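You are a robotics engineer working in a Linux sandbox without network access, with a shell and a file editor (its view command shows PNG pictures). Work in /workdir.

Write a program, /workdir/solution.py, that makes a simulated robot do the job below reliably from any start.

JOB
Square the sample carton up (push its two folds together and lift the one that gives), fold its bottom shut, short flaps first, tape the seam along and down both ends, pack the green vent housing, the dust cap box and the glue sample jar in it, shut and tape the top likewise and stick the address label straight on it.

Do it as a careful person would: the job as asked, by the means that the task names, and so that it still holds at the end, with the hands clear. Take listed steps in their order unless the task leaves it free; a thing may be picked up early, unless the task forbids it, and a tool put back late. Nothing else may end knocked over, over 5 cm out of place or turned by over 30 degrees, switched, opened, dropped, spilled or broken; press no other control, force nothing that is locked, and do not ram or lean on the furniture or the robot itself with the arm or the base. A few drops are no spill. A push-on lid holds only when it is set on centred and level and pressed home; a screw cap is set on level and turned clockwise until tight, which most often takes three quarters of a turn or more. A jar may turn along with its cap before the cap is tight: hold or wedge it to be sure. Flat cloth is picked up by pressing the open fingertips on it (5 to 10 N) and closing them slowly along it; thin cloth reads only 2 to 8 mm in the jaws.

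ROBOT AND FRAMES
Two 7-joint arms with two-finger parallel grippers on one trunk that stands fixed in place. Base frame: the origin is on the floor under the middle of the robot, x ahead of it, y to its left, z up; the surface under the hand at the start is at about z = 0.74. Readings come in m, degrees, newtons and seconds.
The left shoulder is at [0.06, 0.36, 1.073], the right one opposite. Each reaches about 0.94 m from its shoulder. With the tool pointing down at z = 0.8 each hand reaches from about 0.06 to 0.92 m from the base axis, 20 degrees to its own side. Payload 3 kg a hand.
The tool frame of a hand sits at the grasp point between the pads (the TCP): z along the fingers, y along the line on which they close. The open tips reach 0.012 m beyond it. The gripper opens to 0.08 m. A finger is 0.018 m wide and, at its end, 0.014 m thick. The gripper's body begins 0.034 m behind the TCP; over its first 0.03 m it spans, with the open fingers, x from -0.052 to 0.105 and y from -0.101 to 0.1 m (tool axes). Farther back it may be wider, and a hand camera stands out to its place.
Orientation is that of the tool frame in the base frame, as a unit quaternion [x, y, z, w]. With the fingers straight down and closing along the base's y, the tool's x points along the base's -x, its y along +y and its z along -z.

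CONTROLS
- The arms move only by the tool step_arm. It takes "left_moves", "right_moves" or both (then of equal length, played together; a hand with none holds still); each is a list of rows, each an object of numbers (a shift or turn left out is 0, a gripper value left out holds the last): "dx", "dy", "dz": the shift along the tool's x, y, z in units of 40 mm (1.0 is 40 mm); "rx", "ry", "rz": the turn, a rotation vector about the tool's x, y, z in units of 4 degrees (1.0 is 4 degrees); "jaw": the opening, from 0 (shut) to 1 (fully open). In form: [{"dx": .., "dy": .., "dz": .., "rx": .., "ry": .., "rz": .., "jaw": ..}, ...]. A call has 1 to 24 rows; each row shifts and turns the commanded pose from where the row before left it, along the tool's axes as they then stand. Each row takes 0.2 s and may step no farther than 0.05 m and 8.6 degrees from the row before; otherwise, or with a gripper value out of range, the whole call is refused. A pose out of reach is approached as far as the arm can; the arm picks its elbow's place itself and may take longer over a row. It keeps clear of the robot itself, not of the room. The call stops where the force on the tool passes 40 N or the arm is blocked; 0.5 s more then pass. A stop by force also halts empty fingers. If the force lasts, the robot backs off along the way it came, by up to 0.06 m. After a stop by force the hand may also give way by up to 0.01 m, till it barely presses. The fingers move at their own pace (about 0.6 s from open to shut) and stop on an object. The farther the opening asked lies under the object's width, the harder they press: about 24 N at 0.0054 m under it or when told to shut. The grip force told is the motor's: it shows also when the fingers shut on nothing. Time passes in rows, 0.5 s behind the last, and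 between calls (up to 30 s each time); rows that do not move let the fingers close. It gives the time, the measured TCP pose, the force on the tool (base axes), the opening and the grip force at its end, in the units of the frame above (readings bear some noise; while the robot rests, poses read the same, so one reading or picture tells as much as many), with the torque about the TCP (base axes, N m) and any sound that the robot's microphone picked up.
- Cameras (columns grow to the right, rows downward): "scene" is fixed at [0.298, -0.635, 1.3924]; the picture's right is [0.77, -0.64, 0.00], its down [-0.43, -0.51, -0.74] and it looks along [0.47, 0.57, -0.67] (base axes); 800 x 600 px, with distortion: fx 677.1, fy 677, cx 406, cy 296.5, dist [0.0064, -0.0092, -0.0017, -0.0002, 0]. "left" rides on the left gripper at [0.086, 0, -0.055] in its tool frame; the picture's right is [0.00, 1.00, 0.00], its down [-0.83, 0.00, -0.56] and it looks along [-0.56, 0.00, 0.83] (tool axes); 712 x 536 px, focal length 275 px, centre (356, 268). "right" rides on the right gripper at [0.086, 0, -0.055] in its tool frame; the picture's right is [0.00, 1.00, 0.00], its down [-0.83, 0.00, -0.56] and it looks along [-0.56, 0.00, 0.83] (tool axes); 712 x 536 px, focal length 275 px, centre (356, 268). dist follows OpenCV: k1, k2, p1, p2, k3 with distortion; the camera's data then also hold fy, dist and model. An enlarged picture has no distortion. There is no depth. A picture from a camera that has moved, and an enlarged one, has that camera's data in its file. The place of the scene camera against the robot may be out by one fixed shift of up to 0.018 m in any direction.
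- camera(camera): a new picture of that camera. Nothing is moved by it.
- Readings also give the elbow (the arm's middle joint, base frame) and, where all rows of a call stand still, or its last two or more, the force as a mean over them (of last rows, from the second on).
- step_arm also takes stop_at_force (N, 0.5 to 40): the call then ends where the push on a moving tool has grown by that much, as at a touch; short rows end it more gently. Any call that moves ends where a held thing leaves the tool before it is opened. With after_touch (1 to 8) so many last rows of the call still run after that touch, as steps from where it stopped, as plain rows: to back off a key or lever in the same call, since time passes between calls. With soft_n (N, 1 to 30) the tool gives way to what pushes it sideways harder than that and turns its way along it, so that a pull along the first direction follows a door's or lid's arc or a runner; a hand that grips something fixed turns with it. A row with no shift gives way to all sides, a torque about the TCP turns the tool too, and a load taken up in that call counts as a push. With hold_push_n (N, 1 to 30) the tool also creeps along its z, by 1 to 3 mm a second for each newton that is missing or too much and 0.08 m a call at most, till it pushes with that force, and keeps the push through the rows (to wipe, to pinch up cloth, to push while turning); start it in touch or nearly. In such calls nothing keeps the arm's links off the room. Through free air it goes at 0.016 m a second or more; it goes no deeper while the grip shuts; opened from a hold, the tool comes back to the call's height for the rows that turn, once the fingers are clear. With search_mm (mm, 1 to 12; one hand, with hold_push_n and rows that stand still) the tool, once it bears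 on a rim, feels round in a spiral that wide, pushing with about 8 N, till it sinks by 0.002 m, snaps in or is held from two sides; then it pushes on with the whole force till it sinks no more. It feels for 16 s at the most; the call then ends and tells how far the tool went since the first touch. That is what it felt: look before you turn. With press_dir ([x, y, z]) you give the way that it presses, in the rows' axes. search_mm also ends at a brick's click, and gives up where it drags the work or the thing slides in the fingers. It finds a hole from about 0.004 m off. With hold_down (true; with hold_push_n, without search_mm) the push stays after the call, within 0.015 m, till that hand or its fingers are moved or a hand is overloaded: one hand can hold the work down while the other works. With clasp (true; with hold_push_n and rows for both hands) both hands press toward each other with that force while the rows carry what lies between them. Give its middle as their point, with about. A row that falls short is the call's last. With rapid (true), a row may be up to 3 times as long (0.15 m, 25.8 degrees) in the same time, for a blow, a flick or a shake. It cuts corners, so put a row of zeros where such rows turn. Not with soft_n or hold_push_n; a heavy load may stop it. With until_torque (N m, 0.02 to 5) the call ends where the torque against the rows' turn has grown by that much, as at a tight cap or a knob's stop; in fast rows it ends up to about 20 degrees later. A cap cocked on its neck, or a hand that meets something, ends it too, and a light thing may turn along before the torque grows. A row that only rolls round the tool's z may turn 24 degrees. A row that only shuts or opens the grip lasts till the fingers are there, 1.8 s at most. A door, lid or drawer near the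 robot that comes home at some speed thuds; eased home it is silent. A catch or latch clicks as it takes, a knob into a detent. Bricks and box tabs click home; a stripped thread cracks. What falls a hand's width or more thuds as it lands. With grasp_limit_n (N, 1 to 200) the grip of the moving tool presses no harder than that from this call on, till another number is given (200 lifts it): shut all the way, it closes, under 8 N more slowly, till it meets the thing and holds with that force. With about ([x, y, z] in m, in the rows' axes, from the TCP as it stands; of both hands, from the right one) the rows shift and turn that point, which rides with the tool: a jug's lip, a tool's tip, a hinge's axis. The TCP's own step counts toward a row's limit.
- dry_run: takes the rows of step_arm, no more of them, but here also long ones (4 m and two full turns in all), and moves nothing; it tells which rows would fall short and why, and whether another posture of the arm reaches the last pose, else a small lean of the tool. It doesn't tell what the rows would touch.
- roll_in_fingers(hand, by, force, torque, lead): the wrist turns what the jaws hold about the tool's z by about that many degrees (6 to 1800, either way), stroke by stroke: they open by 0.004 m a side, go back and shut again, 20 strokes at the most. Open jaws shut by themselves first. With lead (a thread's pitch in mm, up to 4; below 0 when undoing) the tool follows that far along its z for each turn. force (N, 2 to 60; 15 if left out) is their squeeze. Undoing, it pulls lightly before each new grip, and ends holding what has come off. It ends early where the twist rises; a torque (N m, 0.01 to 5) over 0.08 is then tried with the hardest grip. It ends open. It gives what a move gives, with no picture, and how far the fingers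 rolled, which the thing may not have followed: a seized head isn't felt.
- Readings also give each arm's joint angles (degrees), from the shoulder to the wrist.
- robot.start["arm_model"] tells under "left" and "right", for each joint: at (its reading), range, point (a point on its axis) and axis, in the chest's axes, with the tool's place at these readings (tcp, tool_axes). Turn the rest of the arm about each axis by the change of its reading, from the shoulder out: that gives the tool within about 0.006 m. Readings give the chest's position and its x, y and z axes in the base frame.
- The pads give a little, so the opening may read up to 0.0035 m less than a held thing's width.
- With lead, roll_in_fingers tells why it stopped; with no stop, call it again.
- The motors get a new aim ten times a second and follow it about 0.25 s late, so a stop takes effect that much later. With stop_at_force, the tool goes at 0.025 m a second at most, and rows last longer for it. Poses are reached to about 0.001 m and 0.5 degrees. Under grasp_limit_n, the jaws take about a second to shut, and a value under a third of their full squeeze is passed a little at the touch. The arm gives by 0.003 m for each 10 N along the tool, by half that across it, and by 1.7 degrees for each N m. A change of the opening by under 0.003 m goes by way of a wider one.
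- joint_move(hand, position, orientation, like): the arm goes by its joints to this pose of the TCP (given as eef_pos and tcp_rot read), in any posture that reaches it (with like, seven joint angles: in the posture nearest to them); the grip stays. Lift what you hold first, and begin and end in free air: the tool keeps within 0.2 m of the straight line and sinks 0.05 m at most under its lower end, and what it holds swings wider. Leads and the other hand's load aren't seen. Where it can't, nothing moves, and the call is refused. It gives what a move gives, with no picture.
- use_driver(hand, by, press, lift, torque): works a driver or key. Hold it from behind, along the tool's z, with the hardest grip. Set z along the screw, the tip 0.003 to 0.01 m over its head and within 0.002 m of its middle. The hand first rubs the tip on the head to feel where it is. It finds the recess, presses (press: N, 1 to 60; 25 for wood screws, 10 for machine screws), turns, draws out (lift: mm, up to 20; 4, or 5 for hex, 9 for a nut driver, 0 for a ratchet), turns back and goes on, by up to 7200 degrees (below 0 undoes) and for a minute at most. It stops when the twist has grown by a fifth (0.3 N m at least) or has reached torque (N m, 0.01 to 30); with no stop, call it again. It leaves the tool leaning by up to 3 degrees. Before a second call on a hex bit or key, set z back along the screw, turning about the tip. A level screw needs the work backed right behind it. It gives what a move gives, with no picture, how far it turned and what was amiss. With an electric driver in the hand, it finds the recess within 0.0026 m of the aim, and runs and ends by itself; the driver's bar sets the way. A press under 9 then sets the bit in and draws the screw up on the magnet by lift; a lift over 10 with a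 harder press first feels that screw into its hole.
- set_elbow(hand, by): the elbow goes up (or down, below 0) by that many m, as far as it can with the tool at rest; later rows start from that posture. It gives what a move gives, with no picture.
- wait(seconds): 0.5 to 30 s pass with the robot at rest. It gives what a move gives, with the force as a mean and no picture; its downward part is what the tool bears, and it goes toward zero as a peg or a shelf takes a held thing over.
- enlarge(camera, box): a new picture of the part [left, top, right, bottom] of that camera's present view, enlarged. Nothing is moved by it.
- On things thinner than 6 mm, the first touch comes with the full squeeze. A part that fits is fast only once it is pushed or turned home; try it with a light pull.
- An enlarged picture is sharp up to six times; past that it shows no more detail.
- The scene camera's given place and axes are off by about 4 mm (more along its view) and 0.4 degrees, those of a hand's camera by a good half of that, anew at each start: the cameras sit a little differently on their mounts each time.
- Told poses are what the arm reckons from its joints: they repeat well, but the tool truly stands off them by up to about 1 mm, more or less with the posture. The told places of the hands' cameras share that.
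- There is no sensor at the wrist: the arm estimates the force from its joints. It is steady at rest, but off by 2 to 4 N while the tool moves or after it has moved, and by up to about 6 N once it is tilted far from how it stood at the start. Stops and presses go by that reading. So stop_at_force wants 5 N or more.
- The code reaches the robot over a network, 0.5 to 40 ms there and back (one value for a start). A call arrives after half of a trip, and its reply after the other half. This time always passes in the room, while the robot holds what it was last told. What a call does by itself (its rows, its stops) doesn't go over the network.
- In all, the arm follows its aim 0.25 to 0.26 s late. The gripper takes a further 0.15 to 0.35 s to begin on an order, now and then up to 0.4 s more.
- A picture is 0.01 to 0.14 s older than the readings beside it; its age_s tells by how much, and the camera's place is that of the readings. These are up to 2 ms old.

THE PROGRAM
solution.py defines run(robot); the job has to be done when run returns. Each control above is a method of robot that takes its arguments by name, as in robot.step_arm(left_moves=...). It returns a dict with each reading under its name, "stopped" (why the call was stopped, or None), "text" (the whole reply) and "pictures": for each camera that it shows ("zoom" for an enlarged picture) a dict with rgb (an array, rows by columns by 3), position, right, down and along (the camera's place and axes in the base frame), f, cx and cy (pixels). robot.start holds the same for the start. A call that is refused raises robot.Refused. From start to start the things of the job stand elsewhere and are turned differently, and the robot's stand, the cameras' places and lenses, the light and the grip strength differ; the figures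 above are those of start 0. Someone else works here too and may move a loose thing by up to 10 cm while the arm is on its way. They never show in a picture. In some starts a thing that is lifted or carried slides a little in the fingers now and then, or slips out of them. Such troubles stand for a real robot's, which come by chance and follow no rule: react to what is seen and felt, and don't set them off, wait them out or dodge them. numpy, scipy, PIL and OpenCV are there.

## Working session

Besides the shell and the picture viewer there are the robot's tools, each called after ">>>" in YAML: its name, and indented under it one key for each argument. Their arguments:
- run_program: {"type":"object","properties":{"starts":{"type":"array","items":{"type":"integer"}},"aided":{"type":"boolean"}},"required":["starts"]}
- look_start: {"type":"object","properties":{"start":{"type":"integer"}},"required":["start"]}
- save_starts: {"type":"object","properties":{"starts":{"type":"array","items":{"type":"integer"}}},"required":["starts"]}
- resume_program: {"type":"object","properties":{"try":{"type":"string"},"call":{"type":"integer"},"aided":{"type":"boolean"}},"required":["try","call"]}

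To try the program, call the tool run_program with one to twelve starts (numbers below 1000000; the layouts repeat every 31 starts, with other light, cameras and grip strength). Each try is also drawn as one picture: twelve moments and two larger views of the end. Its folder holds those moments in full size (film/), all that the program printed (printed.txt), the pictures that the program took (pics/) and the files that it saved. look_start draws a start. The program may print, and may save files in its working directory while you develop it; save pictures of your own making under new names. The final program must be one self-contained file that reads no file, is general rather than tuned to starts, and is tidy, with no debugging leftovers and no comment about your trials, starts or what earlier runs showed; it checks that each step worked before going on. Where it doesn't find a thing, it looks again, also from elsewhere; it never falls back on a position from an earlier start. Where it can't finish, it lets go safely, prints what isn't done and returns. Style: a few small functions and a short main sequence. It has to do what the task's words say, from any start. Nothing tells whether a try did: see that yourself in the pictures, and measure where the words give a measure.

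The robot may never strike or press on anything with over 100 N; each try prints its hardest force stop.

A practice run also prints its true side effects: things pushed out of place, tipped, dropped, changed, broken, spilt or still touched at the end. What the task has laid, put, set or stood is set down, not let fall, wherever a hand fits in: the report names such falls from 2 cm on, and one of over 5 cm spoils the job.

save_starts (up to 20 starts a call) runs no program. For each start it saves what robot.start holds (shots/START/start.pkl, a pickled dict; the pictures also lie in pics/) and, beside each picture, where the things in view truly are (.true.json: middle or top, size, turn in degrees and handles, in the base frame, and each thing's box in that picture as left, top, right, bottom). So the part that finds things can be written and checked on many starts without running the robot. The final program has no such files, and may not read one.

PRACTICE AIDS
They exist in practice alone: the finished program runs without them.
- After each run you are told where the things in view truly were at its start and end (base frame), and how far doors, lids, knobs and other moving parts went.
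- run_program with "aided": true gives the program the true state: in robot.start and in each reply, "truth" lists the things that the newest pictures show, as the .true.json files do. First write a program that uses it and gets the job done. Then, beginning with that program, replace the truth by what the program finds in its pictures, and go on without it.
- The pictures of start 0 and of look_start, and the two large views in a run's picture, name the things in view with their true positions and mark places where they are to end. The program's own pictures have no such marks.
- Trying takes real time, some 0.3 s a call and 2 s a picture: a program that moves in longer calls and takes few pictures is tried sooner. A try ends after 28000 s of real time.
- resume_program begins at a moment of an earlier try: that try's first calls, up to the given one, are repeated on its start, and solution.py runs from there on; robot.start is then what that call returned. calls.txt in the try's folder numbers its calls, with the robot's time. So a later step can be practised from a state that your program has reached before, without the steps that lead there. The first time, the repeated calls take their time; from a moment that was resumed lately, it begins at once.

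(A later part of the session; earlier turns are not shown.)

>>> run_program:
  starts: [206,207,208,209,210,211,212,213]
  aided: true

```text
start 206: the program ran to its end; ended at 976 s after 453 calls; force stops 0; side effects: none; picture: runs/084_start206/film.png
truly, at the start (base frame, m): sample carton middle [0.686, -0.203, 0.742], turned -56.0 degrees; green vent housing middle [0.629, 0.038, 0.755], turned -83.0 degrees; sample carton inside top [0.648, -0.227, 0.823], turned -56.0 degrees; dust cap box middle [0.776, 0.229, 0.758], turned -166.0 degrees; glue sample jar middle [0.708, 0.016, 0.762], turned -12.0 degrees; address label middle [0.79, 0.048, 0.815], turned -91.0 degrees; sample carton left bottom flap middle [0.591, -0.218, 0.748], turned to 0.0 degrees (shut 90.0, open 0.0); sample carton front bottom flap middle [0.61, -0.253, 0.742], turned to 0.0 degrees (shut 90.0, open 0.0); sample carton left wall middle [0.664, -0.169, 0.748], turned to 2.0 degrees (shut 90.0, open 0.0); sample carton back bottom flap middle [0.698, -0.387, 0.751], turned to 0.0 degrees (shut 90.0, open 0.0); sample carton right bottom flap middle [0.723, -0.418, 0.745], turned to -0.0 degrees (shut 90.0, open 0.0); sample carton back wall middle [0.774, -0.336, 0.751], turned to 178.0 degrees (shut 90.0, open 0.0); sample carton left top flap middle [0.736, -0.121, 0.748], turned to 0.0 degrees (shut 90.0, open 0.0); sample carton front top flap middle [0.762, -0.152, 0.742], turned to 0.0 degrees (shut 90.0, open 0.0); label feeder middle [0.816, 0.047, 0.777], turned -91.0 degrees; sample carton right wall middle [0.796, -0.37, 0.745], turned to 2.0 degrees (shut 90.0, open 0.0)
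truly, at the end (base frame, m): sample carton middle [0.616, -0.235, 0.871], turned -21.0 degrees; dust cap box middle [0.776, 0.229, 0.758], turned -166.0 degrees; glue sample jar middle [0.6, 0.308, 0.762], turned 91.0 degrees; address label middle [0.79, 0.048, 0.815], turned -91.0 degrees; sample carton front bottom flap middle [0.627, -0.205, 0.947], turned to 53.2 degrees (shut 90.0, open 0.0); sample carton front top flap middle [0.616, -0.234, 0.78], turned to 1.3 degrees (shut 90.0, open 0.0); sample carton right bottom flap middle [0.723, -0.187, 0.918], turned to 89.9 degrees (shut 90.0, open 0.0)
truly, parts that move: sample carton left bottom flap turns from 90 (shut) to 0 (open) degrees: 0 at the start, -7.5 to 145.2 on the way, 88.7 at the end; sample carton front bottom flap turns from 90 (shut) to 0 (open) degrees: 0 at the start, -1.4 to 90.3 on the way, 53.2 at the end; sample carton left wall turns from 90 (shut) to 0 (open) degrees: 2 at the start, 2 to 130.7 on the way, 88.2 at the end; sample carton back bottom flap turns from 90 (shut) to 0 (open) degrees: 0 at the start, -1.4 to 90.3 on the way, 53.3 at the end; sample carton right bottom flap turns from 90 (shut) to 0 (open) degrees: -0 at the start, -7.9 to 149.1 on the way, 89.9 at the end; sample carton back wall turns from 90 (shut) to 0 (open) degrees: 178 at the start, 49.3 to 178 on the way, 91.8 at the end; sample carton left top flap turns from 90 (shut) to 0 (open) degrees: 0 at the start, 0 to 0 on the way, 0 at the end; sample carton front top flap turns from 90 (shut) to 0 (open) degrees: 0 at the start, 0 to 2.2 on the way, 1.3 at the end
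Trouble: the tape gun is not in the fingers.
Trouble: the tape gun is not in the fingers.
Trouble: the tape gun is not in the fingers.
Trouble: a pose is out of reach.
Trouble: a pose is out of reach.
Trouble: a pose is out of reach.
Stopped: put gun back does not work. Not done: tape the bottom.

start 207: the program ran to its end; ended at 536 s after 260 calls; force stops 0; side effects: none; picture: runs/084_start207/film.png
truly, at the start (base frame, m): sample carton middle [0.711, -0.17, 0.742], turned -91.0 degrees; green vent housing middle [0.704, 0.125, 0.755], turned 65.0 degrees; sample carton inside top [0.667, -0.169, 0.823], turned -91.0 degrees; dust cap box middle [0.864, 0.214, 0.758], turned -101.0 degrees; glue sample jar middle [0.586, 0.027, 0.762], turned 15.0 degrees; address label middle [0.883, 0.079, 0.815], turned -88.0 degrees; sample carton back bottom flap middle [0.617, -0.328, 0.751], turned to 0.0 degrees (shut 90.0, open 0.0); sample carton front bottom flap middle [0.62, -0.168, 0.742], turned to 0.0 degrees (shut 90.0, open 0.0); sample carton left bottom flap middle [0.625, -0.128, 0.748], turned to 0.0 degrees (shut 90.0, open 0.0); sample carton right bottom flap middle [0.62, -0.368, 0.745], turned to -0.0 degrees (shut 90.0, open 0.0); sample carton back wall middle [0.708, -0.33, 0.751], turned to 178.0 degrees (shut 90.0, open 0.0); sample carton left wall middle [0.712, -0.13, 0.748], turned to 2.0 degrees (shut 90.0, open 0.0); sample carton right wall middle [0.707, -0.371, 0.745], turned to 2.0 degrees (shut 90.0, open 0.0); sample carton back top flap middle [0.799, -0.332, 0.751], turned to 0.0 degrees (shut 90.0, open 0.0); sample carton front top flap middle [0.803, -0.172, 0.742], turned to 0.0 degrees (shut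 90.0, open 0.0); sample carton left top flap middle [0.8, -0.132, 0.748], turned to 0.0 degrees (shut 90.0, open 0.0)
truly, at the end (base frame, m): sample carton middle [0.612, -0.24, 0.871], turned -23.0 degrees; green vent housing middle [0.704, 0.125, 0.755], turned 65.0 degrees; dust cap box middle [0.864, 0.214, 0.758], turned -101.0 degrees; glue sample jar middle [0.605, 0.305, 0.762], turned 43.0 degrees; address label middle [0.883, 0.079, 0.815], turned -88.0 degrees; sample carton front bottom flap middle [0.625, -0.21, 0.946], turned to 53.3 degrees (shut 90.0, open 0.0); sample carton front top flap middle [0.613, -0.238, 0.78], turned to 2.0 degrees (shut 90.0, open 0.0); sample carton right bottom flap middle [0.718, -0.196, 0.919], turned to 88.7 degrees (shut 90.0, open 0.0)
truly, parts that move: sample carton back bottom flap turns from 90 (shut) to 0 (open) degrees: 0 at the start, 0 to 90.3 on the way, 53.3 at the end; sample carton front bottom flap turns from 90 (shut) to 0 (open) degrees: 0 at the start, 0 to 90.3 on the way, 53.3 at the end; sample carton left bottom flap turns from 90 (shut) to 0 (open) degrees: 0 at the start, -7.6 to 145 on the way, 87.8 at the end; sample carton right bottom flap turns from 90 (shut) to 0 (open) degrees: -0 at the start, -7.7 to 146.9 on the way, 88.7 at the end; sample carton back wall turns from 90 (shut) to 0 (open) degrees: 178 at the start, 49 to 178 on the way, 89.5 at the end; sample carton left wall turns from 90 (shut) to 0 (open) degrees: 2 at the start, 2 to 131 on the way, 88.2 at the end; sample carton right wall turns from 90 (shut) to 0 (open) degrees: 2 at the start, 2 to 131 on the way, 90.5 at the end; sample carton back top flap turns from 90 (shut) to 0 (open) degrees: 0 at the start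, -0.8 to 4.7 on the way, -0.8 at the end
Trouble: the tape gun is not in the fingers.
Trouble: the tape gun is not in the fingers.
Trouble: a pose is out of reach.
Trouble: a pose is out of reach.
Trouble: a pose is out of reach.
Stopped: put gun back does not work. Not done: tape the bottom.

start 208: the program ran to its end; ended at 1223 s after 592 calls; force stops 1, the hardest at 40 N; side effects: none; picture: runs/084_start208/film.png
truly, at the start (base frame, m): sample carton middle [0.728, -0.187, 0.742], turned -80.0 degrees; green vent housing middle [0.651, 0.02, 0.755], turned 78.0 degrees; sample carton inside top [0.684, -0.195, 0.823], turned -80.0 degrees; dust cap box middle [0.754, 0.159, 0.758], turned -110.0 degrees; glue sample jar middle [0.747, 0.0, 0.762], turned 24.0 degrees; address label middle [0.883, 0.125, 0.815], turned -90.0 degrees; sample carton back bottom flap middle [0.667, -0.361, 0.751], turned to 0.0 degrees (shut 90.0, open 0.0); sample carton right bottom flap middle [0.677, -0.399, 0.745], turned to -0.0 degrees (shut 90.0, open 0.0); sample carton front bottom flap middle [0.638, -0.203, 0.742], turned to 0.0 degrees (shut 90.0, open 0.0); sample carton back wall middle [0.756, -0.344, 0.751], turned to 178.0 degrees (shut 90.0, open 0.0); sample carton left bottom flap middle [0.635, -0.163, 0.748], turned to 0.0 degrees (shut 90.0, open 0.0); label feeder middle [0.909, 0.125, 0.777], turned -90.0 degrees; sample carton right wall middle [0.764, -0.384, 0.745], turned to 2.0 degrees (shut 90.0, open 0.0); sample carton left wall middle [0.721, -0.148, 0.748], turned to 2.0 degrees (shut 90.0, open 0.0); sample carton back top flap middle [0.846, -0.328, 0.751], turned to 0.0 degrees (shut 90.0, open 0.0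); sample carton right top flap middle [0.85, -0.369, 0.745], turned to -0.0 degrees (shut 90.0, open 0.0)
truly, at the end (base frame, m): sample carton middle [0.623, -0.226, 0.871], turned -18.0 degrees; sample carton inside top [0.647, -0.148, 0.916], turned -18.0 degrees; dust cap box middle [0.754, 0.159, 0.758], turned -110.0 degrees; glue sample jar middle [0.604, 0.186, 0.762], turned 53.0 degrees; address label middle [0.883, 0.125, 0.815], turned -90.0 degrees; sample carton front bottom flap middle [0.635, -0.188, 0.922], turned to 90.2 degrees (shut 90.0, open 0.0); sample carton front top flap middle [0.623, -0.225, 0.78], turned to 1.4 degrees (shut 90.0, open 0.0)
truly, parts that move: sample carton back bottom flap turns from 90 (shut) to 0 (open) degrees: 0 at the start, 0 to 90.3 on the way, 90.3 at the end; sample carton right bottom flap turns from 90 (shut) to 0 (open) degrees: -0 at the start, -7.7 to 148.7 on the way, 90 at the end; sample carton front bottom flap turns from 90 (shut) to 0 (open) degrees: 0 at the start, 0 to 90.3 on the way, 90.2 at the end; sample carton back wall turns from 90 (shut) to 0 (open) degrees: 178 at the start, 48 to 178 on the way, 92.4 at the end; sample carton left bottom flap turns from 90 (shut) to 0 (open) degrees: 0 at the start, -7.6 to 144.4 on the way, 90 at the end; sample carton right wall turns from 90 (shut) to 0 (open) degrees: 2 at the start, 2 to 132 on the way, 87.6 at the end; sample carton left wall turns from 90 (shut) to 0 (open) degrees: 2 at the start, 2 to 132 on the way, 87.6 at the end; sample carton back top flap turns from 90 (shut) to 0 (open) degrees: 0 at the start, -0.4 to 4.1 on the way, 0.9 at the end
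Trouble: the tape gun is not in the fingers.
Trouble: the tape gun is not in the fingers.
Trouble: stopped in row 10 (right hand): the force on the tool passed its limit at 40 N (the readings are from after the stop); the commanded pose is now the measured one.
Trouble: the tape gun is not in the fingers.
Trouble: the tape gun is not in the fingers.
Trouble: stopped in row 2 (right hand): the held thing left the tool; the commanded pose is now the measured one.
Trouble: injected drop in row 1.

start 209: the program ran to its end; ended at 1010 s after 458 calls; force stops 0; side effects: none; picture: runs/084_start209/film.png
truly, at the start (base frame, m): sample carton middle [0.724, -0.205, 0.742], turned -84.0 degrees; green vent housing middle [0.628, 0.104, 0.755], turned -67.0 degrees; sample carton inside top [0.679, -0.209, 0.823], turned -84.0 degrees; dust cap box middle [0.751, 0.247, 0.758], turned -112.0 degrees; glue sample jar middle [0.746, -0.013, 0.762], turned -90.0 degrees; address label middle [0.89, 0.093, 0.815], turned -98.0 degrees; sample carton back bottom flap middle [0.649, -0.373, 0.751], turned to 0.0 degrees (shut 90.0, open 0.0); sample carton right bottom flap middle [0.657, -0.413, 0.745], turned to -0.0 degrees (shut 90.0, open 0.0); sample carton front bottom flap middle [0.633, -0.214, 0.742], turned to 0.0 degrees (shut 90.0, open 0.0); sample carton left bottom flap middle [0.632, -0.174, 0.748], turned to 0.0 degrees (shut 90.0, open 0.0); sample carton back wall middle [0.74, -0.364, 0.751], turned to 178.0 degrees (shut 90.0, open 0.0); sample carton right wall middle [0.744, -0.404, 0.745], turned to 2.0 degrees (shut 90.0, open 0.0); label feeder middle [0.916, 0.09, 0.777], turned -98.0 degrees; sample carton left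 wall middle [0.719, -0.165, 0.748], turned to 2.0 degrees (shut 90.0, open 0.0); sample carton back top flap middle [0.831, -0.354, 0.751], turned to 0.0 degrees (shut 90.0, open 0.0); sample carton right top flap middle [0.831, -0.395, 0.745], turned to -0.0 degrees (shut 90.0, open 0.0)
truly, at the end (base frame, m): sample carton middle [0.619, -0.235, 0.871], turned -18.0 degrees; green vent housing middle [0.604, 0.302, 0.755], turned -60.0 degrees; sample carton inside top [0.644, -0.158, 0.916], turned -18.0 degrees; dust cap box middle [0.751, 0.247, 0.758], turned -112.0 degrees; glue sample jar middle [0.653, 0.208, 0.762], turned -56.0 degrees; address label middle [0.89, 0.093, 0.815], turned -98.0 degrees; red tape gun middle [0.753, -0.556, 0.769], turned -1.0 degrees; sample carton front bottom flap middle [0.631, -0.197, 0.922], turned to 90.1 degrees (shut 90.0, open 0.0); sample carton front top flap middle [0.619, -0.234, 0.78], turned to 1.3 degrees (shut 90.0, open 0.0); sample carton left bottom flap middle [0.569, -0.135, 0.918], turned to 90.0 degrees (shut 90.0, open 0.0)
truly, parts that move: sample carton back bottom flap turns from 90 (shut) to 0 (open) degrees: 0 at the start, 0 to 90.3 on the way, 90.3 at the end; sample carton right bottom flap turns from 90 (shut) to 0 (open) degrees: -0 at the start, -7.7 to 146.1 on the way, 90 at the end; sample carton front bottom flap turns from 90 (shut) to 0 (open) degrees: 0 at the start, 0 to 90.3 on the way, 90.1 at the end; sample carton left bottom flap turns from 90 (shut) to 0 (open) degrees: 0 at the start, -7.2 to 146.7 on the way, 90 at the end; sample carton back wall turns from 90 (shut) to 0 (open) degrees: 178 at the start, 48.3 to 178 on the way, 92.1 at the end; sample carton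 right wall turns from 90 (shut) to 0 (open) degrees: 2 at the start, 2 to 131.7 on the way, 87.9 at the end; sample carton left wall turns from 90 (shut) to 0 (open) degrees: 2 at the start, 2 to 131.7 on the way, 87.9 at the end; sample carton back top flap turns from 90 (shut) to 0 (open) degrees: 0 at the start, 0 to 3.6 on the way, 0.5 at the end
Trouble: the tape gun is not in the fingers.
Trouble: the tape gun is not in the fingers.
Trouble: injected drop in row 12.

start 210: the program ran to its end; ended at 1332 s after 620 calls; force stops 2, the hardest at 45 N; side effects: none; picture: runs/084_start210/film.png
truly, at the start (base frame, m): sample carton middle [0.73, -0.19, 0.742], turned -90.0 degrees; green vent housing middle [0.592, 0.094, 0.755], turned -78.0 degrees; sample carton inside top [0.685, -0.19, 0.823], turned -90.0 degrees; dust cap box middle [0.675, 0.155, 0.758], turned 88.0 degrees; glue sample jar middle [0.715, -0.04, 0.762], turned 175.0 degrees; address label middle [0.86, 0.06, 0.815], turned -90.0 degrees; sample carton back bottom flap middle [0.639, -0.35, 0.751], turned to 0.0 degrees (shut 90.0, open 0.0); sample carton right bottom flap middle [0.643, -0.39, 0.745], turned to -0.0 degrees (shut 90.0, open 0.0); sample carton back wall middle [0.73, -0.35, 0.751], turned to 178.0 degrees (shut 90.0, open 0.0); sample carton front bottom flap middle [0.639, -0.19, 0.742], turned to 0.0 degrees (shut 90.0, open 0.0); sample carton right wall middle [0.73, -0.39, 0.745], turned to 2.0 degrees (shut 90.0, open 0.0); sample carton left bottom flap middle [0.643, -0.15, 0.748], turned to 0.0 degrees (shut 90.0, open 0.0); sample carton left wall middle [0.73, -0.15, 0.748], turned to 2.0 degrees (shut 90.0, open 0.0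); sample carton back top flap middle [0.821, -0.35, 0.751], turned to 0.0 degrees (shut 90.0, open 0.0); sample carton right top flap middle [0.817, -0.39, 0.745], turned to -0.0 degrees (shut 90.0, open 0.0); sample carton front top flap middle [0.821, -0.19, 0.742], turned to 0.0 degrees (shut 90.0, open 0.0)
truly, at the end (base frame, m): sample carton middle [0.62, -0.224, 0.871], turned -18.0 degrees; green vent housing middle [0.723, 0.304, 0.755], turned -60.0 degrees; sample carton inside top [0.645, -0.146, 0.916], turned -18.0 degrees; dust cap box middle [0.675, 0.155, 0.758], turned 88.0 degrees; glue sample jar middle [0.604, 0.302, 0.762], turned -126.0 degrees; address label middle [0.86, 0.06, 0.815], turned -90.0 degrees; red tape gun middle [0.75, -0.611, 0.769], turned 12.0 degrees; sample carton front bottom flap middle [0.632, -0.185, 0.922], turned to 90.2 degrees (shut 90.0, open 0.0); sample carton front top flap middle [0.62, -0.223, 0.78], turned to 1.4 degrees (shut 90.0, open 0.0)
truly, parts that move: sample carton back bottom flap turns from 90 (shut) to 0 (open) degrees: 0 at the start, -1.5 to 90.3 on the way, 90.3 at the end; sample carton right bottom flap turns from 90 (shut) to 0 (open) degrees: -0 at the start, -7.9 to 147 on the way, 90 at the end; sample carton back wall turns from 90 (shut) to 0 (open) degrees: 178 at the start, 49.1 to 178 on the way, 92.4 at the end; sample carton front bottom flap turns from 90 (shut) to 0 (open) degrees: 0 at the start, -1.5 to 90.3 on the way, 90.2 at the end; sample carton right wall turns from 90 (shut) to 0 (open) degrees: 2 at the start, 2 to 130.9 on the way, 87.6 at the end; sample carton left bottom flap turns from 90 (shut) to 0 (open) degrees: 0 at the start, -7.4 to 144 on the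 way, 90 at the end; sample carton left wall turns from 90 (shut) to 0 (open) degrees: 2 at the start, 2 to 130.9 on the way, 87.6 at the end; sample carton back top flap turns from 90 (shut) to 0 (open) degrees: 0 at the start, 0 to 4.5 on the way, 0.9 at the end
Trouble: stopped in row 5 (right hand): the force on the tool passed its limit at 45 N (the readings are from after the stop); the commanded pose is now the measured one.
Trouble: the tape gun is not in the fingers.
Trouble: the tape gun is not in the fingers.
Trouble: stopped in row 6 (right hand): the held thing left the tool; the commanded pose is now the measured one.
Trouble: injected drop in row 2.
Trouble: stopped in row 12 (right hand): the force on the tool passed its limit at 40 N (the readings are from after the stop); the commanded pose is now the measured one.

start 211: the program ran to its end; ended at 567 s after 269 calls; force stops 0; side effects: none; picture: runs/084_start211/film.png
truly, at the start (base frame, m): sample carton middle [0.73, -0.19, 0.742], turned -90.0 degrees; green vent housing middle [0.714, 0.025, 0.755], turned 146.0 degrees; sample carton inside top [0.685, -0.19, 0.823], turned -90.0 degrees; dust cap box middle [0.627, 0.182, 0.758], turned 64.0 degrees; glue sample jar middle [0.729, 0.125, 0.762], turned -124.0 degrees; address label middle [0.86, 0.06, 0.815], turned -90.0 degrees; sample carton back bottom flap middle [0.639, -0.35, 0.751], turned to 0.0 degrees (shut 90.0, open 0.0); sample carton front bottom flap middle [0.639, -0.19, 0.742], turned to 0.0 degrees (shut 90.0, open 0.0); sample carton right bottom flap middle [0.642, -0.39, 0.745], turned to -0.0 degrees (shut 90.0, open 0.0); sample carton left bottom flap middle [0.643, -0.15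, 0.748], turned to 0.0 degrees (shut 90.0, open 0.0); sample carton back wall middle [0.73, -0.35, 0.751], turned to 178.0 degrees (shut 90.0, open 0.0); sample carton right wall middle [0.73, -0.391, 0.745], turned to 2.0 degrees (shut 90.0, open 0.0); sample carton left wall middle [0.73, -0.15, 0.748], turned to 2.0 degrees (shut 90.0, open 0.0); sample carton back top flap middle [0.821, -0.35, 0.751], turned to 0.0 degrees (shut 90.0, open 0.0); sample carton front top flap middle [0.821, -0.19, 0.742], turned to 0.0 degrees (shut 90.0, open 0.0); sample carton right top flap middle [0.817, -0.39, 0.745], turned to -0.0 degrees (shut 90.0, open 0.0)
truly, at the end (base frame, m): sample carton middle [0.616, -0.233, 0.871], turned -18.0 degrees; green vent housing middle [0.605, 0.304, 0.755], turned 59.0 degrees; dust cap box middle [0.627, 0.182, 0.758], turned 64.0 degrees; glue sample jar middle [0.729, 0.125, 0.762], turned -124.0 degrees; address label middle [0.86, 0.06, 0.815], turned -90.0 degrees; sample carton front bottom flap middle [0.626, -0.202, 0.946], turned to 53.3 degrees (shut 90.0, open 0.0); sample carton front top flap middle [0.616, -0.232, 0.78], turned to 0.7 degrees (shut 90.0, open 0.0)
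truly, parts that move: sample carton back bottom flap turns from 90 (shut) to 0 (open) degrees: 0 at the start, 0 to 90.3 on the way, 53.3 at the end; sample carton front bottom flap turns from 90 (shut) to 0 (open) degrees: 0 at the start, 0 to 90.3 on the way, 53.3 at the end; sample carton right bottom flap turns from 90 (shut) to 0 (open) degrees: -0 at the start, -7.4 to 148 on the way, 89.4 at the end; sample carton left bottom flap turns from 90 (shut) to 0 (open) degrees: 0 at the start, -7.4 to 144.5 on the way, 89 at the end; sample carton back wall turns from 90 (shut) to 0 (open) degrees: 178 at the start, 49.4 to 178 on the way, 92.4 at the end; sample carton right wall turns from 90 (shut) to 0 (open) degrees: 2 at the start, 2 to 130.6 on the way, 87.6 at the end; sample carton left wall turns from 90 (shut) to 0 (open) degrees: 2 at the start, 2 to 130.6 on the way, 87.6 at the end; sample carton back top flap turns from 90 (shut) to 0 (open) degrees: 0 at the start, 0 to 3.2 on the way, 1.3 at the end
Trouble: the tape gun is not in the fingers.
Trouble: the tape gun is not in the fingers.
Trouble: a pose is out of reach.
Trouble: a pose is out of reach.
Trouble: a pose is out of reach.
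Stopped: put gun back does not work. Not done: tape the bottom.

start 212: the program ran to its end; ended at 888 s after 434 calls; force stops 1, the hardest at 40 N; side effects: lab gun on the floor; picture: runs/084_start212/film.png
truly, at the start (base frame, m): sample carton middle [0.668, -0.241, 0.742], turned -80.0 degrees; green vent housing middle [0.616, 0.032, 0.755], turned 141.0 degrees; sample carton inside top [0.624, -0.249, 0.823], turned -80.0 degrees; dust cap box middle [0.746, -0.035, 0.758], turned -104.0 degrees; glue sample jar middle [0.8, 0.193, 0.762], turned 162.0 degrees; address label middle [0.855, 0.072, 0.815], turned -115.0 degrees; sample carton front bottom flap middle [0.578, -0.257, 0.742], turned to 0.0 degrees (shut 90.0, open 0.0); sample carton left bottom flap middle [0.575, -0.217, 0.748], turned to 0.0 degrees (shut 90.0, open 0.0); label feeder middle [0.878, 0.061, 0.777], turned -115.0 degrees; sample carton back bottom flap middle [0.606, -0.414, 0.751], turned to 0.0 degrees (shut 90.0, open 0.0); sample carton right bottom flap middle [0.617, -0.453, 0.745], turned to -0.0 degrees (shut 90.0, open 0.0); sample carton left wall middle [0.661, -0.201, 0.748], turned to 2.0 degrees (shut 90.0, open 0.0); sample carton back wall middle [0.696, -0.398, 0.751], turned to 178.0 degrees (shut 90.0, open 0.0); sample carton right wall middle [0.703, -0.438, 0.745], turned to 2.0 degrees (shut 90.0, open 0.0); sample carton left top flap middle [0.747, -0.186, 0.748], turned to 0.0 degrees (shut 90.0, open 0.0); sample carton front top flap middle [0.758, -0.225, 0.742], turned to 0.0 degrees (shut 90.0, open 0.0)
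truly, at the end (base frame, m): sample carton middle [0.617, -0.227, 0.871], turned -19.0 degrees; green vent housing middle [0.604, 0.253, 0.755], turned 120.0 degrees; dust cap box middle [0.628, 0.114, 0.758], turned -150.0 degrees; glue sample jar middle [0.8, 0.193, 0.762], turned 162.0 degrees; address label middle [0.855, 0.072, 0.815], turned -115.0 degrees; sample carton front bottom flap middle [0.628, -0.196, 0.946], turned to 53.2 degrees (shut 90.0, open 0.0); sample carton front top flap middle [0.617, -0.227, 0.78], turned to 0.2 degrees (shut 90.0, open 0.0)
truly, parts that move: sample carton front bottom flap turns from 90 (shut) to 0 (open) degrees: 0 at the start, 0 to 90.3 on the way, 53.2 at the end; sample carton left bottom flap turns from 90 (shut) to 0 (open) degrees: 0 at the start, -7.4 to 146.3 on the way, 89.7 at the end; sample carton back bottom flap turns from 90 (shut) to 0 (open) degrees: 0 at the start, 0 to 90.3 on the way, 53.3 at the end; sample carton right bottom flap turns from 90 (shut) to 0 (open) degrees: -0 at the start, -7.7 to 145.8 on the way, 89.9 at the end; sample carton left wall turns from 90 (shut) to 0 (open) degrees: 2 at the start, 2 to 130.9 on the way, 87.6 at the end; sample carton back wall turns from 90 (shut) to 0 (open) degrees: 178 at the start, 49.1 to 178 on the way, 92.4 at the end; sample carton right wall turns from 90 (shut) to 0 (open) degrees: 2 at the start, 2 to 130.9 on the way, 87.6 at the end; sample carton left top flap turns from 90 (shut) to 0 (open) degrees: 0 at the start, 0 to 0 on the way, 0 at the end
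Trouble: stopped in row 9 (left hand): the held thing left the tool; the commanded pose is now the measured one.
Trouble: the tape gun is not in the fingers.
Trouble: stopped in row 5 (right hand): the force on the tool passed its limit at 40 N (the readings are from after the stop); the commanded pose is now the measured one.
Trouble: the tape gun is not in the fingers.
Trouble: the tape gun is not in the fingers.
Trouble: stopped in row 6 (right hand): the held thing left the tool; the commanded pose is now the measured one.
Trouble: stopped in row 8 (right hand): the held thing left the tool; the commanded pose is now the measured one.
Trouble: the tape gun is not to be seen.
Stopped: put gun back does not work. Not done: tape the bottom.

start 213: the program ran to its end; ended at 471 s after 204 calls; force stops 0; side effects: none; picture: runs/084_start213/film.png
truly, at the start (base frame, m): sample carton middle [0.727, -0.139, 0.742], turned -76.0 degrees; green vent housing middle [0.62, 0.228, 0.755], turned -23.0 degrees; sample carton inside top [0.684, -0.15, 0.823], turned -76.0 degrees; dust cap box middle [0.791, 0.248, 0.758], turned -162.0 degrees; glue sample jar middle [0.744, 0.099, 0.762], turned -59.0 degrees; address label middle [0.868, 0.117, 0.815], turned -95.0 degrees; sample carton back bottom flap middle [0.676, -0.316, 0.751], turned to 0.0 degrees (shut 90.0, open 0.0); sample carton front bottom flap middle [0.638, -0.161, 0.742], turned to 0.0 degrees (shut 90.0, open 0.0); sample carton left bottom flap middle [0.632, -0.121, 0.748], turned to 0.0 degrees (shut 90.0, open 0.0); sample carton back wall middle [0.765, -0.295, 0.751], turned to 178.0 degrees (shut 90.0, open 0.0); sample carton right bottom flap middle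 [0.69, -0.354, 0.745], turned to -0.0 degrees (shut 90.0, open 0.0); sample carton left wall middle [0.717, -0.1, 0.748], turned to 2.0 degrees (shut 90.0, open 0.0); sample carton right wall middle [0.775, -0.334, 0.745], turned to 2.0 degrees (shut 90.0, open 0.0); sample carton back top flap middle [0.854, -0.273, 0.751], turned to 0.0 degrees (shut 90.0, open 0.0); sample carton front top flap middle [0.816, -0.118, 0.742], turned to 0.0 degrees (shut 90.0, open 0.0); sample carton left top flap middle [0.802, -0.08, 0.748], turned to 0.0 degrees (shut 90.0, open 0.0)
truly, at the end (base frame, m): sample carton middle [0.617, -0.235, 0.871], turned -18.0 degrees; glue sample jar middle [0.744, 0.099, 0.762], turned -59.0 degrees; address label middle [0.868, 0.117, 0.815], turned -95.0 degrees; sample carton front bottom flap middle [0.627, -0.204, 0.946], turned to 53.2 degrees (shut 90.0, open 0.0); sample carton front top flap middle [0.617, -0.235, 0.78], turned to 0.0 degrees (shut 90.0, open 0.0)
truly, parts that move: sample carton back bottom flap turns from 90 (shut) to 0 (open) degrees: 0 at the start, -1.5 to 90.3 on the way, 53.3 at the end; sample carton front bottom flap turns from 90 (shut) to 0 (open) degrees: 0 at the start, -1.5 to 90.3 on the way, 53.2 at the end; sample carton left bottom flap turns from 90 (shut) to 0 (open) degrees: 0 at the start, -7.6 to 147.1 on the way, 90 at the end; sample carton back wall turns from 90 (shut) to 0 (open) degrees: 178 at the start, 48.8 to 178 on the way, 92.4 at the end; sample carton right bottom flap turns from 90 (shut) to 0 (open) degrees: -0 at the start, -7.8 to 146.7 on the way, 90 at the end; sample carton left wall turns from 90 (shut) to 0 (open) degrees: 2 at the start, 2 to 131.2 on the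 way, 87.6 at the end; sample carton right wall turns from 90 (shut) to 0 (open) degrees: 2 at the start, 2 to 131.2 on the way, 87.6 at the end; sample carton back top flap turns from 90 (shut) to 0 (open) degrees: 0 at the start, 0 to 4.3 on the way, 1.4 at the end
Trouble: the tape gun is not in the fingers.
Trouble: a pose is out of reach.
Trouble: a pose is out of reach.
Trouble: a pose is out of reach.
Stopped: put gun back does not work. Not done: tape the bottom.
```

```bash
cd /workdir && ./gd 084
```

```text
206#100 s[20 (u 869,-565,-173 t176) draw (u 632,-580,-113 t180) turn (N 716,-563,-6 t0)
206#194 s[36 (o 798,-313,171 t90) draw (o 798,-313,170 t90) draw (u 800,-389,-177 t176) draw (u 625,-564,-175 t176) turn (N 729,-573,-9 t0)
206#333 s[41 (o 921,-258,-179 t90) draw (o 922,-553,-166 t90) topple !#395 a pose is out of reach (o 920,-554,-166 t90) topple !#418 a pose is out of reach (o 920,-554,-166 t90) topple !#440 a pose is out of reach FAILED
207#72 s[16 (o 733,-405,-64 t90) topple (N 607,-414,-71 t0) draw (N 674,-599,-73 t0)
207#161 s[43 carton-off 13,2,2.6 carton-off 13,2,2.6 carton-off 13,2,2.7 carton-off 13,2,2.6 (N 905,-226,-147 t0) draw !#204 a pose is out of reach (N 905,-226,-147 t0) draw !#226 a pose is out of reach (N 905,-226,-147 t0) draw !#248 a pose is out of reach FAILED
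208#80 s[45 (N 771,-570,-0 t0) draw (N 703,-560,1 t0)
208#152 s[35 (o 816,-324,147 t90) draw (o 820,-507,140 t90) topple (u 740,-676,-168 t176) draw !#232 (right hand): the force on the tool passed its limit at 40 N (u 742,-652,-167 t176) draw (u 627,-571,-167 t176) turn (N 727,-572,-9 t0)
208#308 s[23 (u 868,-468,171 t176) draw (u 634,-556,172 t176) turn (N 728,-574,-10 t0)
208#406 p[23 (N 876,-592,4 t0) !#455 (right hand): the held thing left the tool (N 813,-354,166 t0) draw (N 620,-547,176 t0) turn (N 727,-570,-9 t0)
209#80 s[13 (u 805,-402,-118 t176) draw (u 663,-577,-117 t180) turn (N 727,-574,-10 t0)
209#176 s[46
209#228 s[33 (N 791,-307,-154 t0) draw (N 637,-567,-158 t0) turn (N 719,-569,-8 t0)
209#328 p[24 (u 777,-313,60 t176) draw (u 693,-503,52 t176) turn (N 715,-572,-8 t0)
210#80 s[17 !#99 (right hand): the force on the tool passed its limit at 45 N (o 692,-369,162 t90) draw (o 690,-541,172 t90) topple (N 710,-396,152 t0) draw (N 627,-533,154 t0) turn (N 719,-567,-9 t0)
210#209 s[26 (N 832,-312,-164 t0) draw (N 625,-558,-157 t0) turn (N 714,-566,-8 t0)
210#308 s[45 (u 882,-348,145 t176) draw (u 651,-541,146 t176) turn !#374 (right hand): the held thing left the tool (o 674,-586,-129 t90) topple (u 812,-639,-96 t176) draw (u 659,-597,-97 t176) turn (N 730,-572,-9 t0)
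210#464 p[14 (N 631,-286,174 t0) draw !#538 (right hand): the force on the tool passed its limit at 40 N (N 627,-334,-178 t0) draw (N 622,-561,-176 t0) turn (N 717,-569,-9 t0)
211#69 s[16 (u 803,-433,-144 t176) draw (u 637,-581,-143 t176) turn (N 728,-572,-9 t0)
211#165 s[43 (o 870,-183,1 t0) draw !#208 a pose is out of reach (o 867,-183,-3 t0) draw !#232 a pose is out of reach (o 867,-182,-3 t0) draw !#256 a pose is out of reach FAILED
 !#13 (left hand): the held thing left the tool (N 615,27,116 t0)
212#109 s[12 (N 635,-418,-35 t0) draw !#155 (right hand): the force on the tool passed its limit at 40 N (N 644,-588,-36 t0)
212#193 s[30 (N 860,-341,-140 t0) draw (N 636,-583,-145 t0) turn (N 721,-568,-9 t0)
212#292 s[46 (u 855,-375,126 t176) draw (u 656,-541,126 t176) turn !#360 (right hand): the held thing left the tool (u 737,-671,-150 t176) draw (u 632,-582,-150 t176) turn !#405 (right hand): the held thing left the tool (LOST 512,-475,750 632,-582,-150 t89) !#421 the tape gun is not to be seen FAILED
213#63 s[30 (o 886,-347,172 t90) draw (o 890,-546,180 t90) topple (N 913,-420,149 t0) draw !#143 a pose is out of reach (N 915,-525,154 t0) draw !#169 a pose is out of reach (N 920,-521,154 t0) draw !#192 a pose is out of reach FAILED
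```

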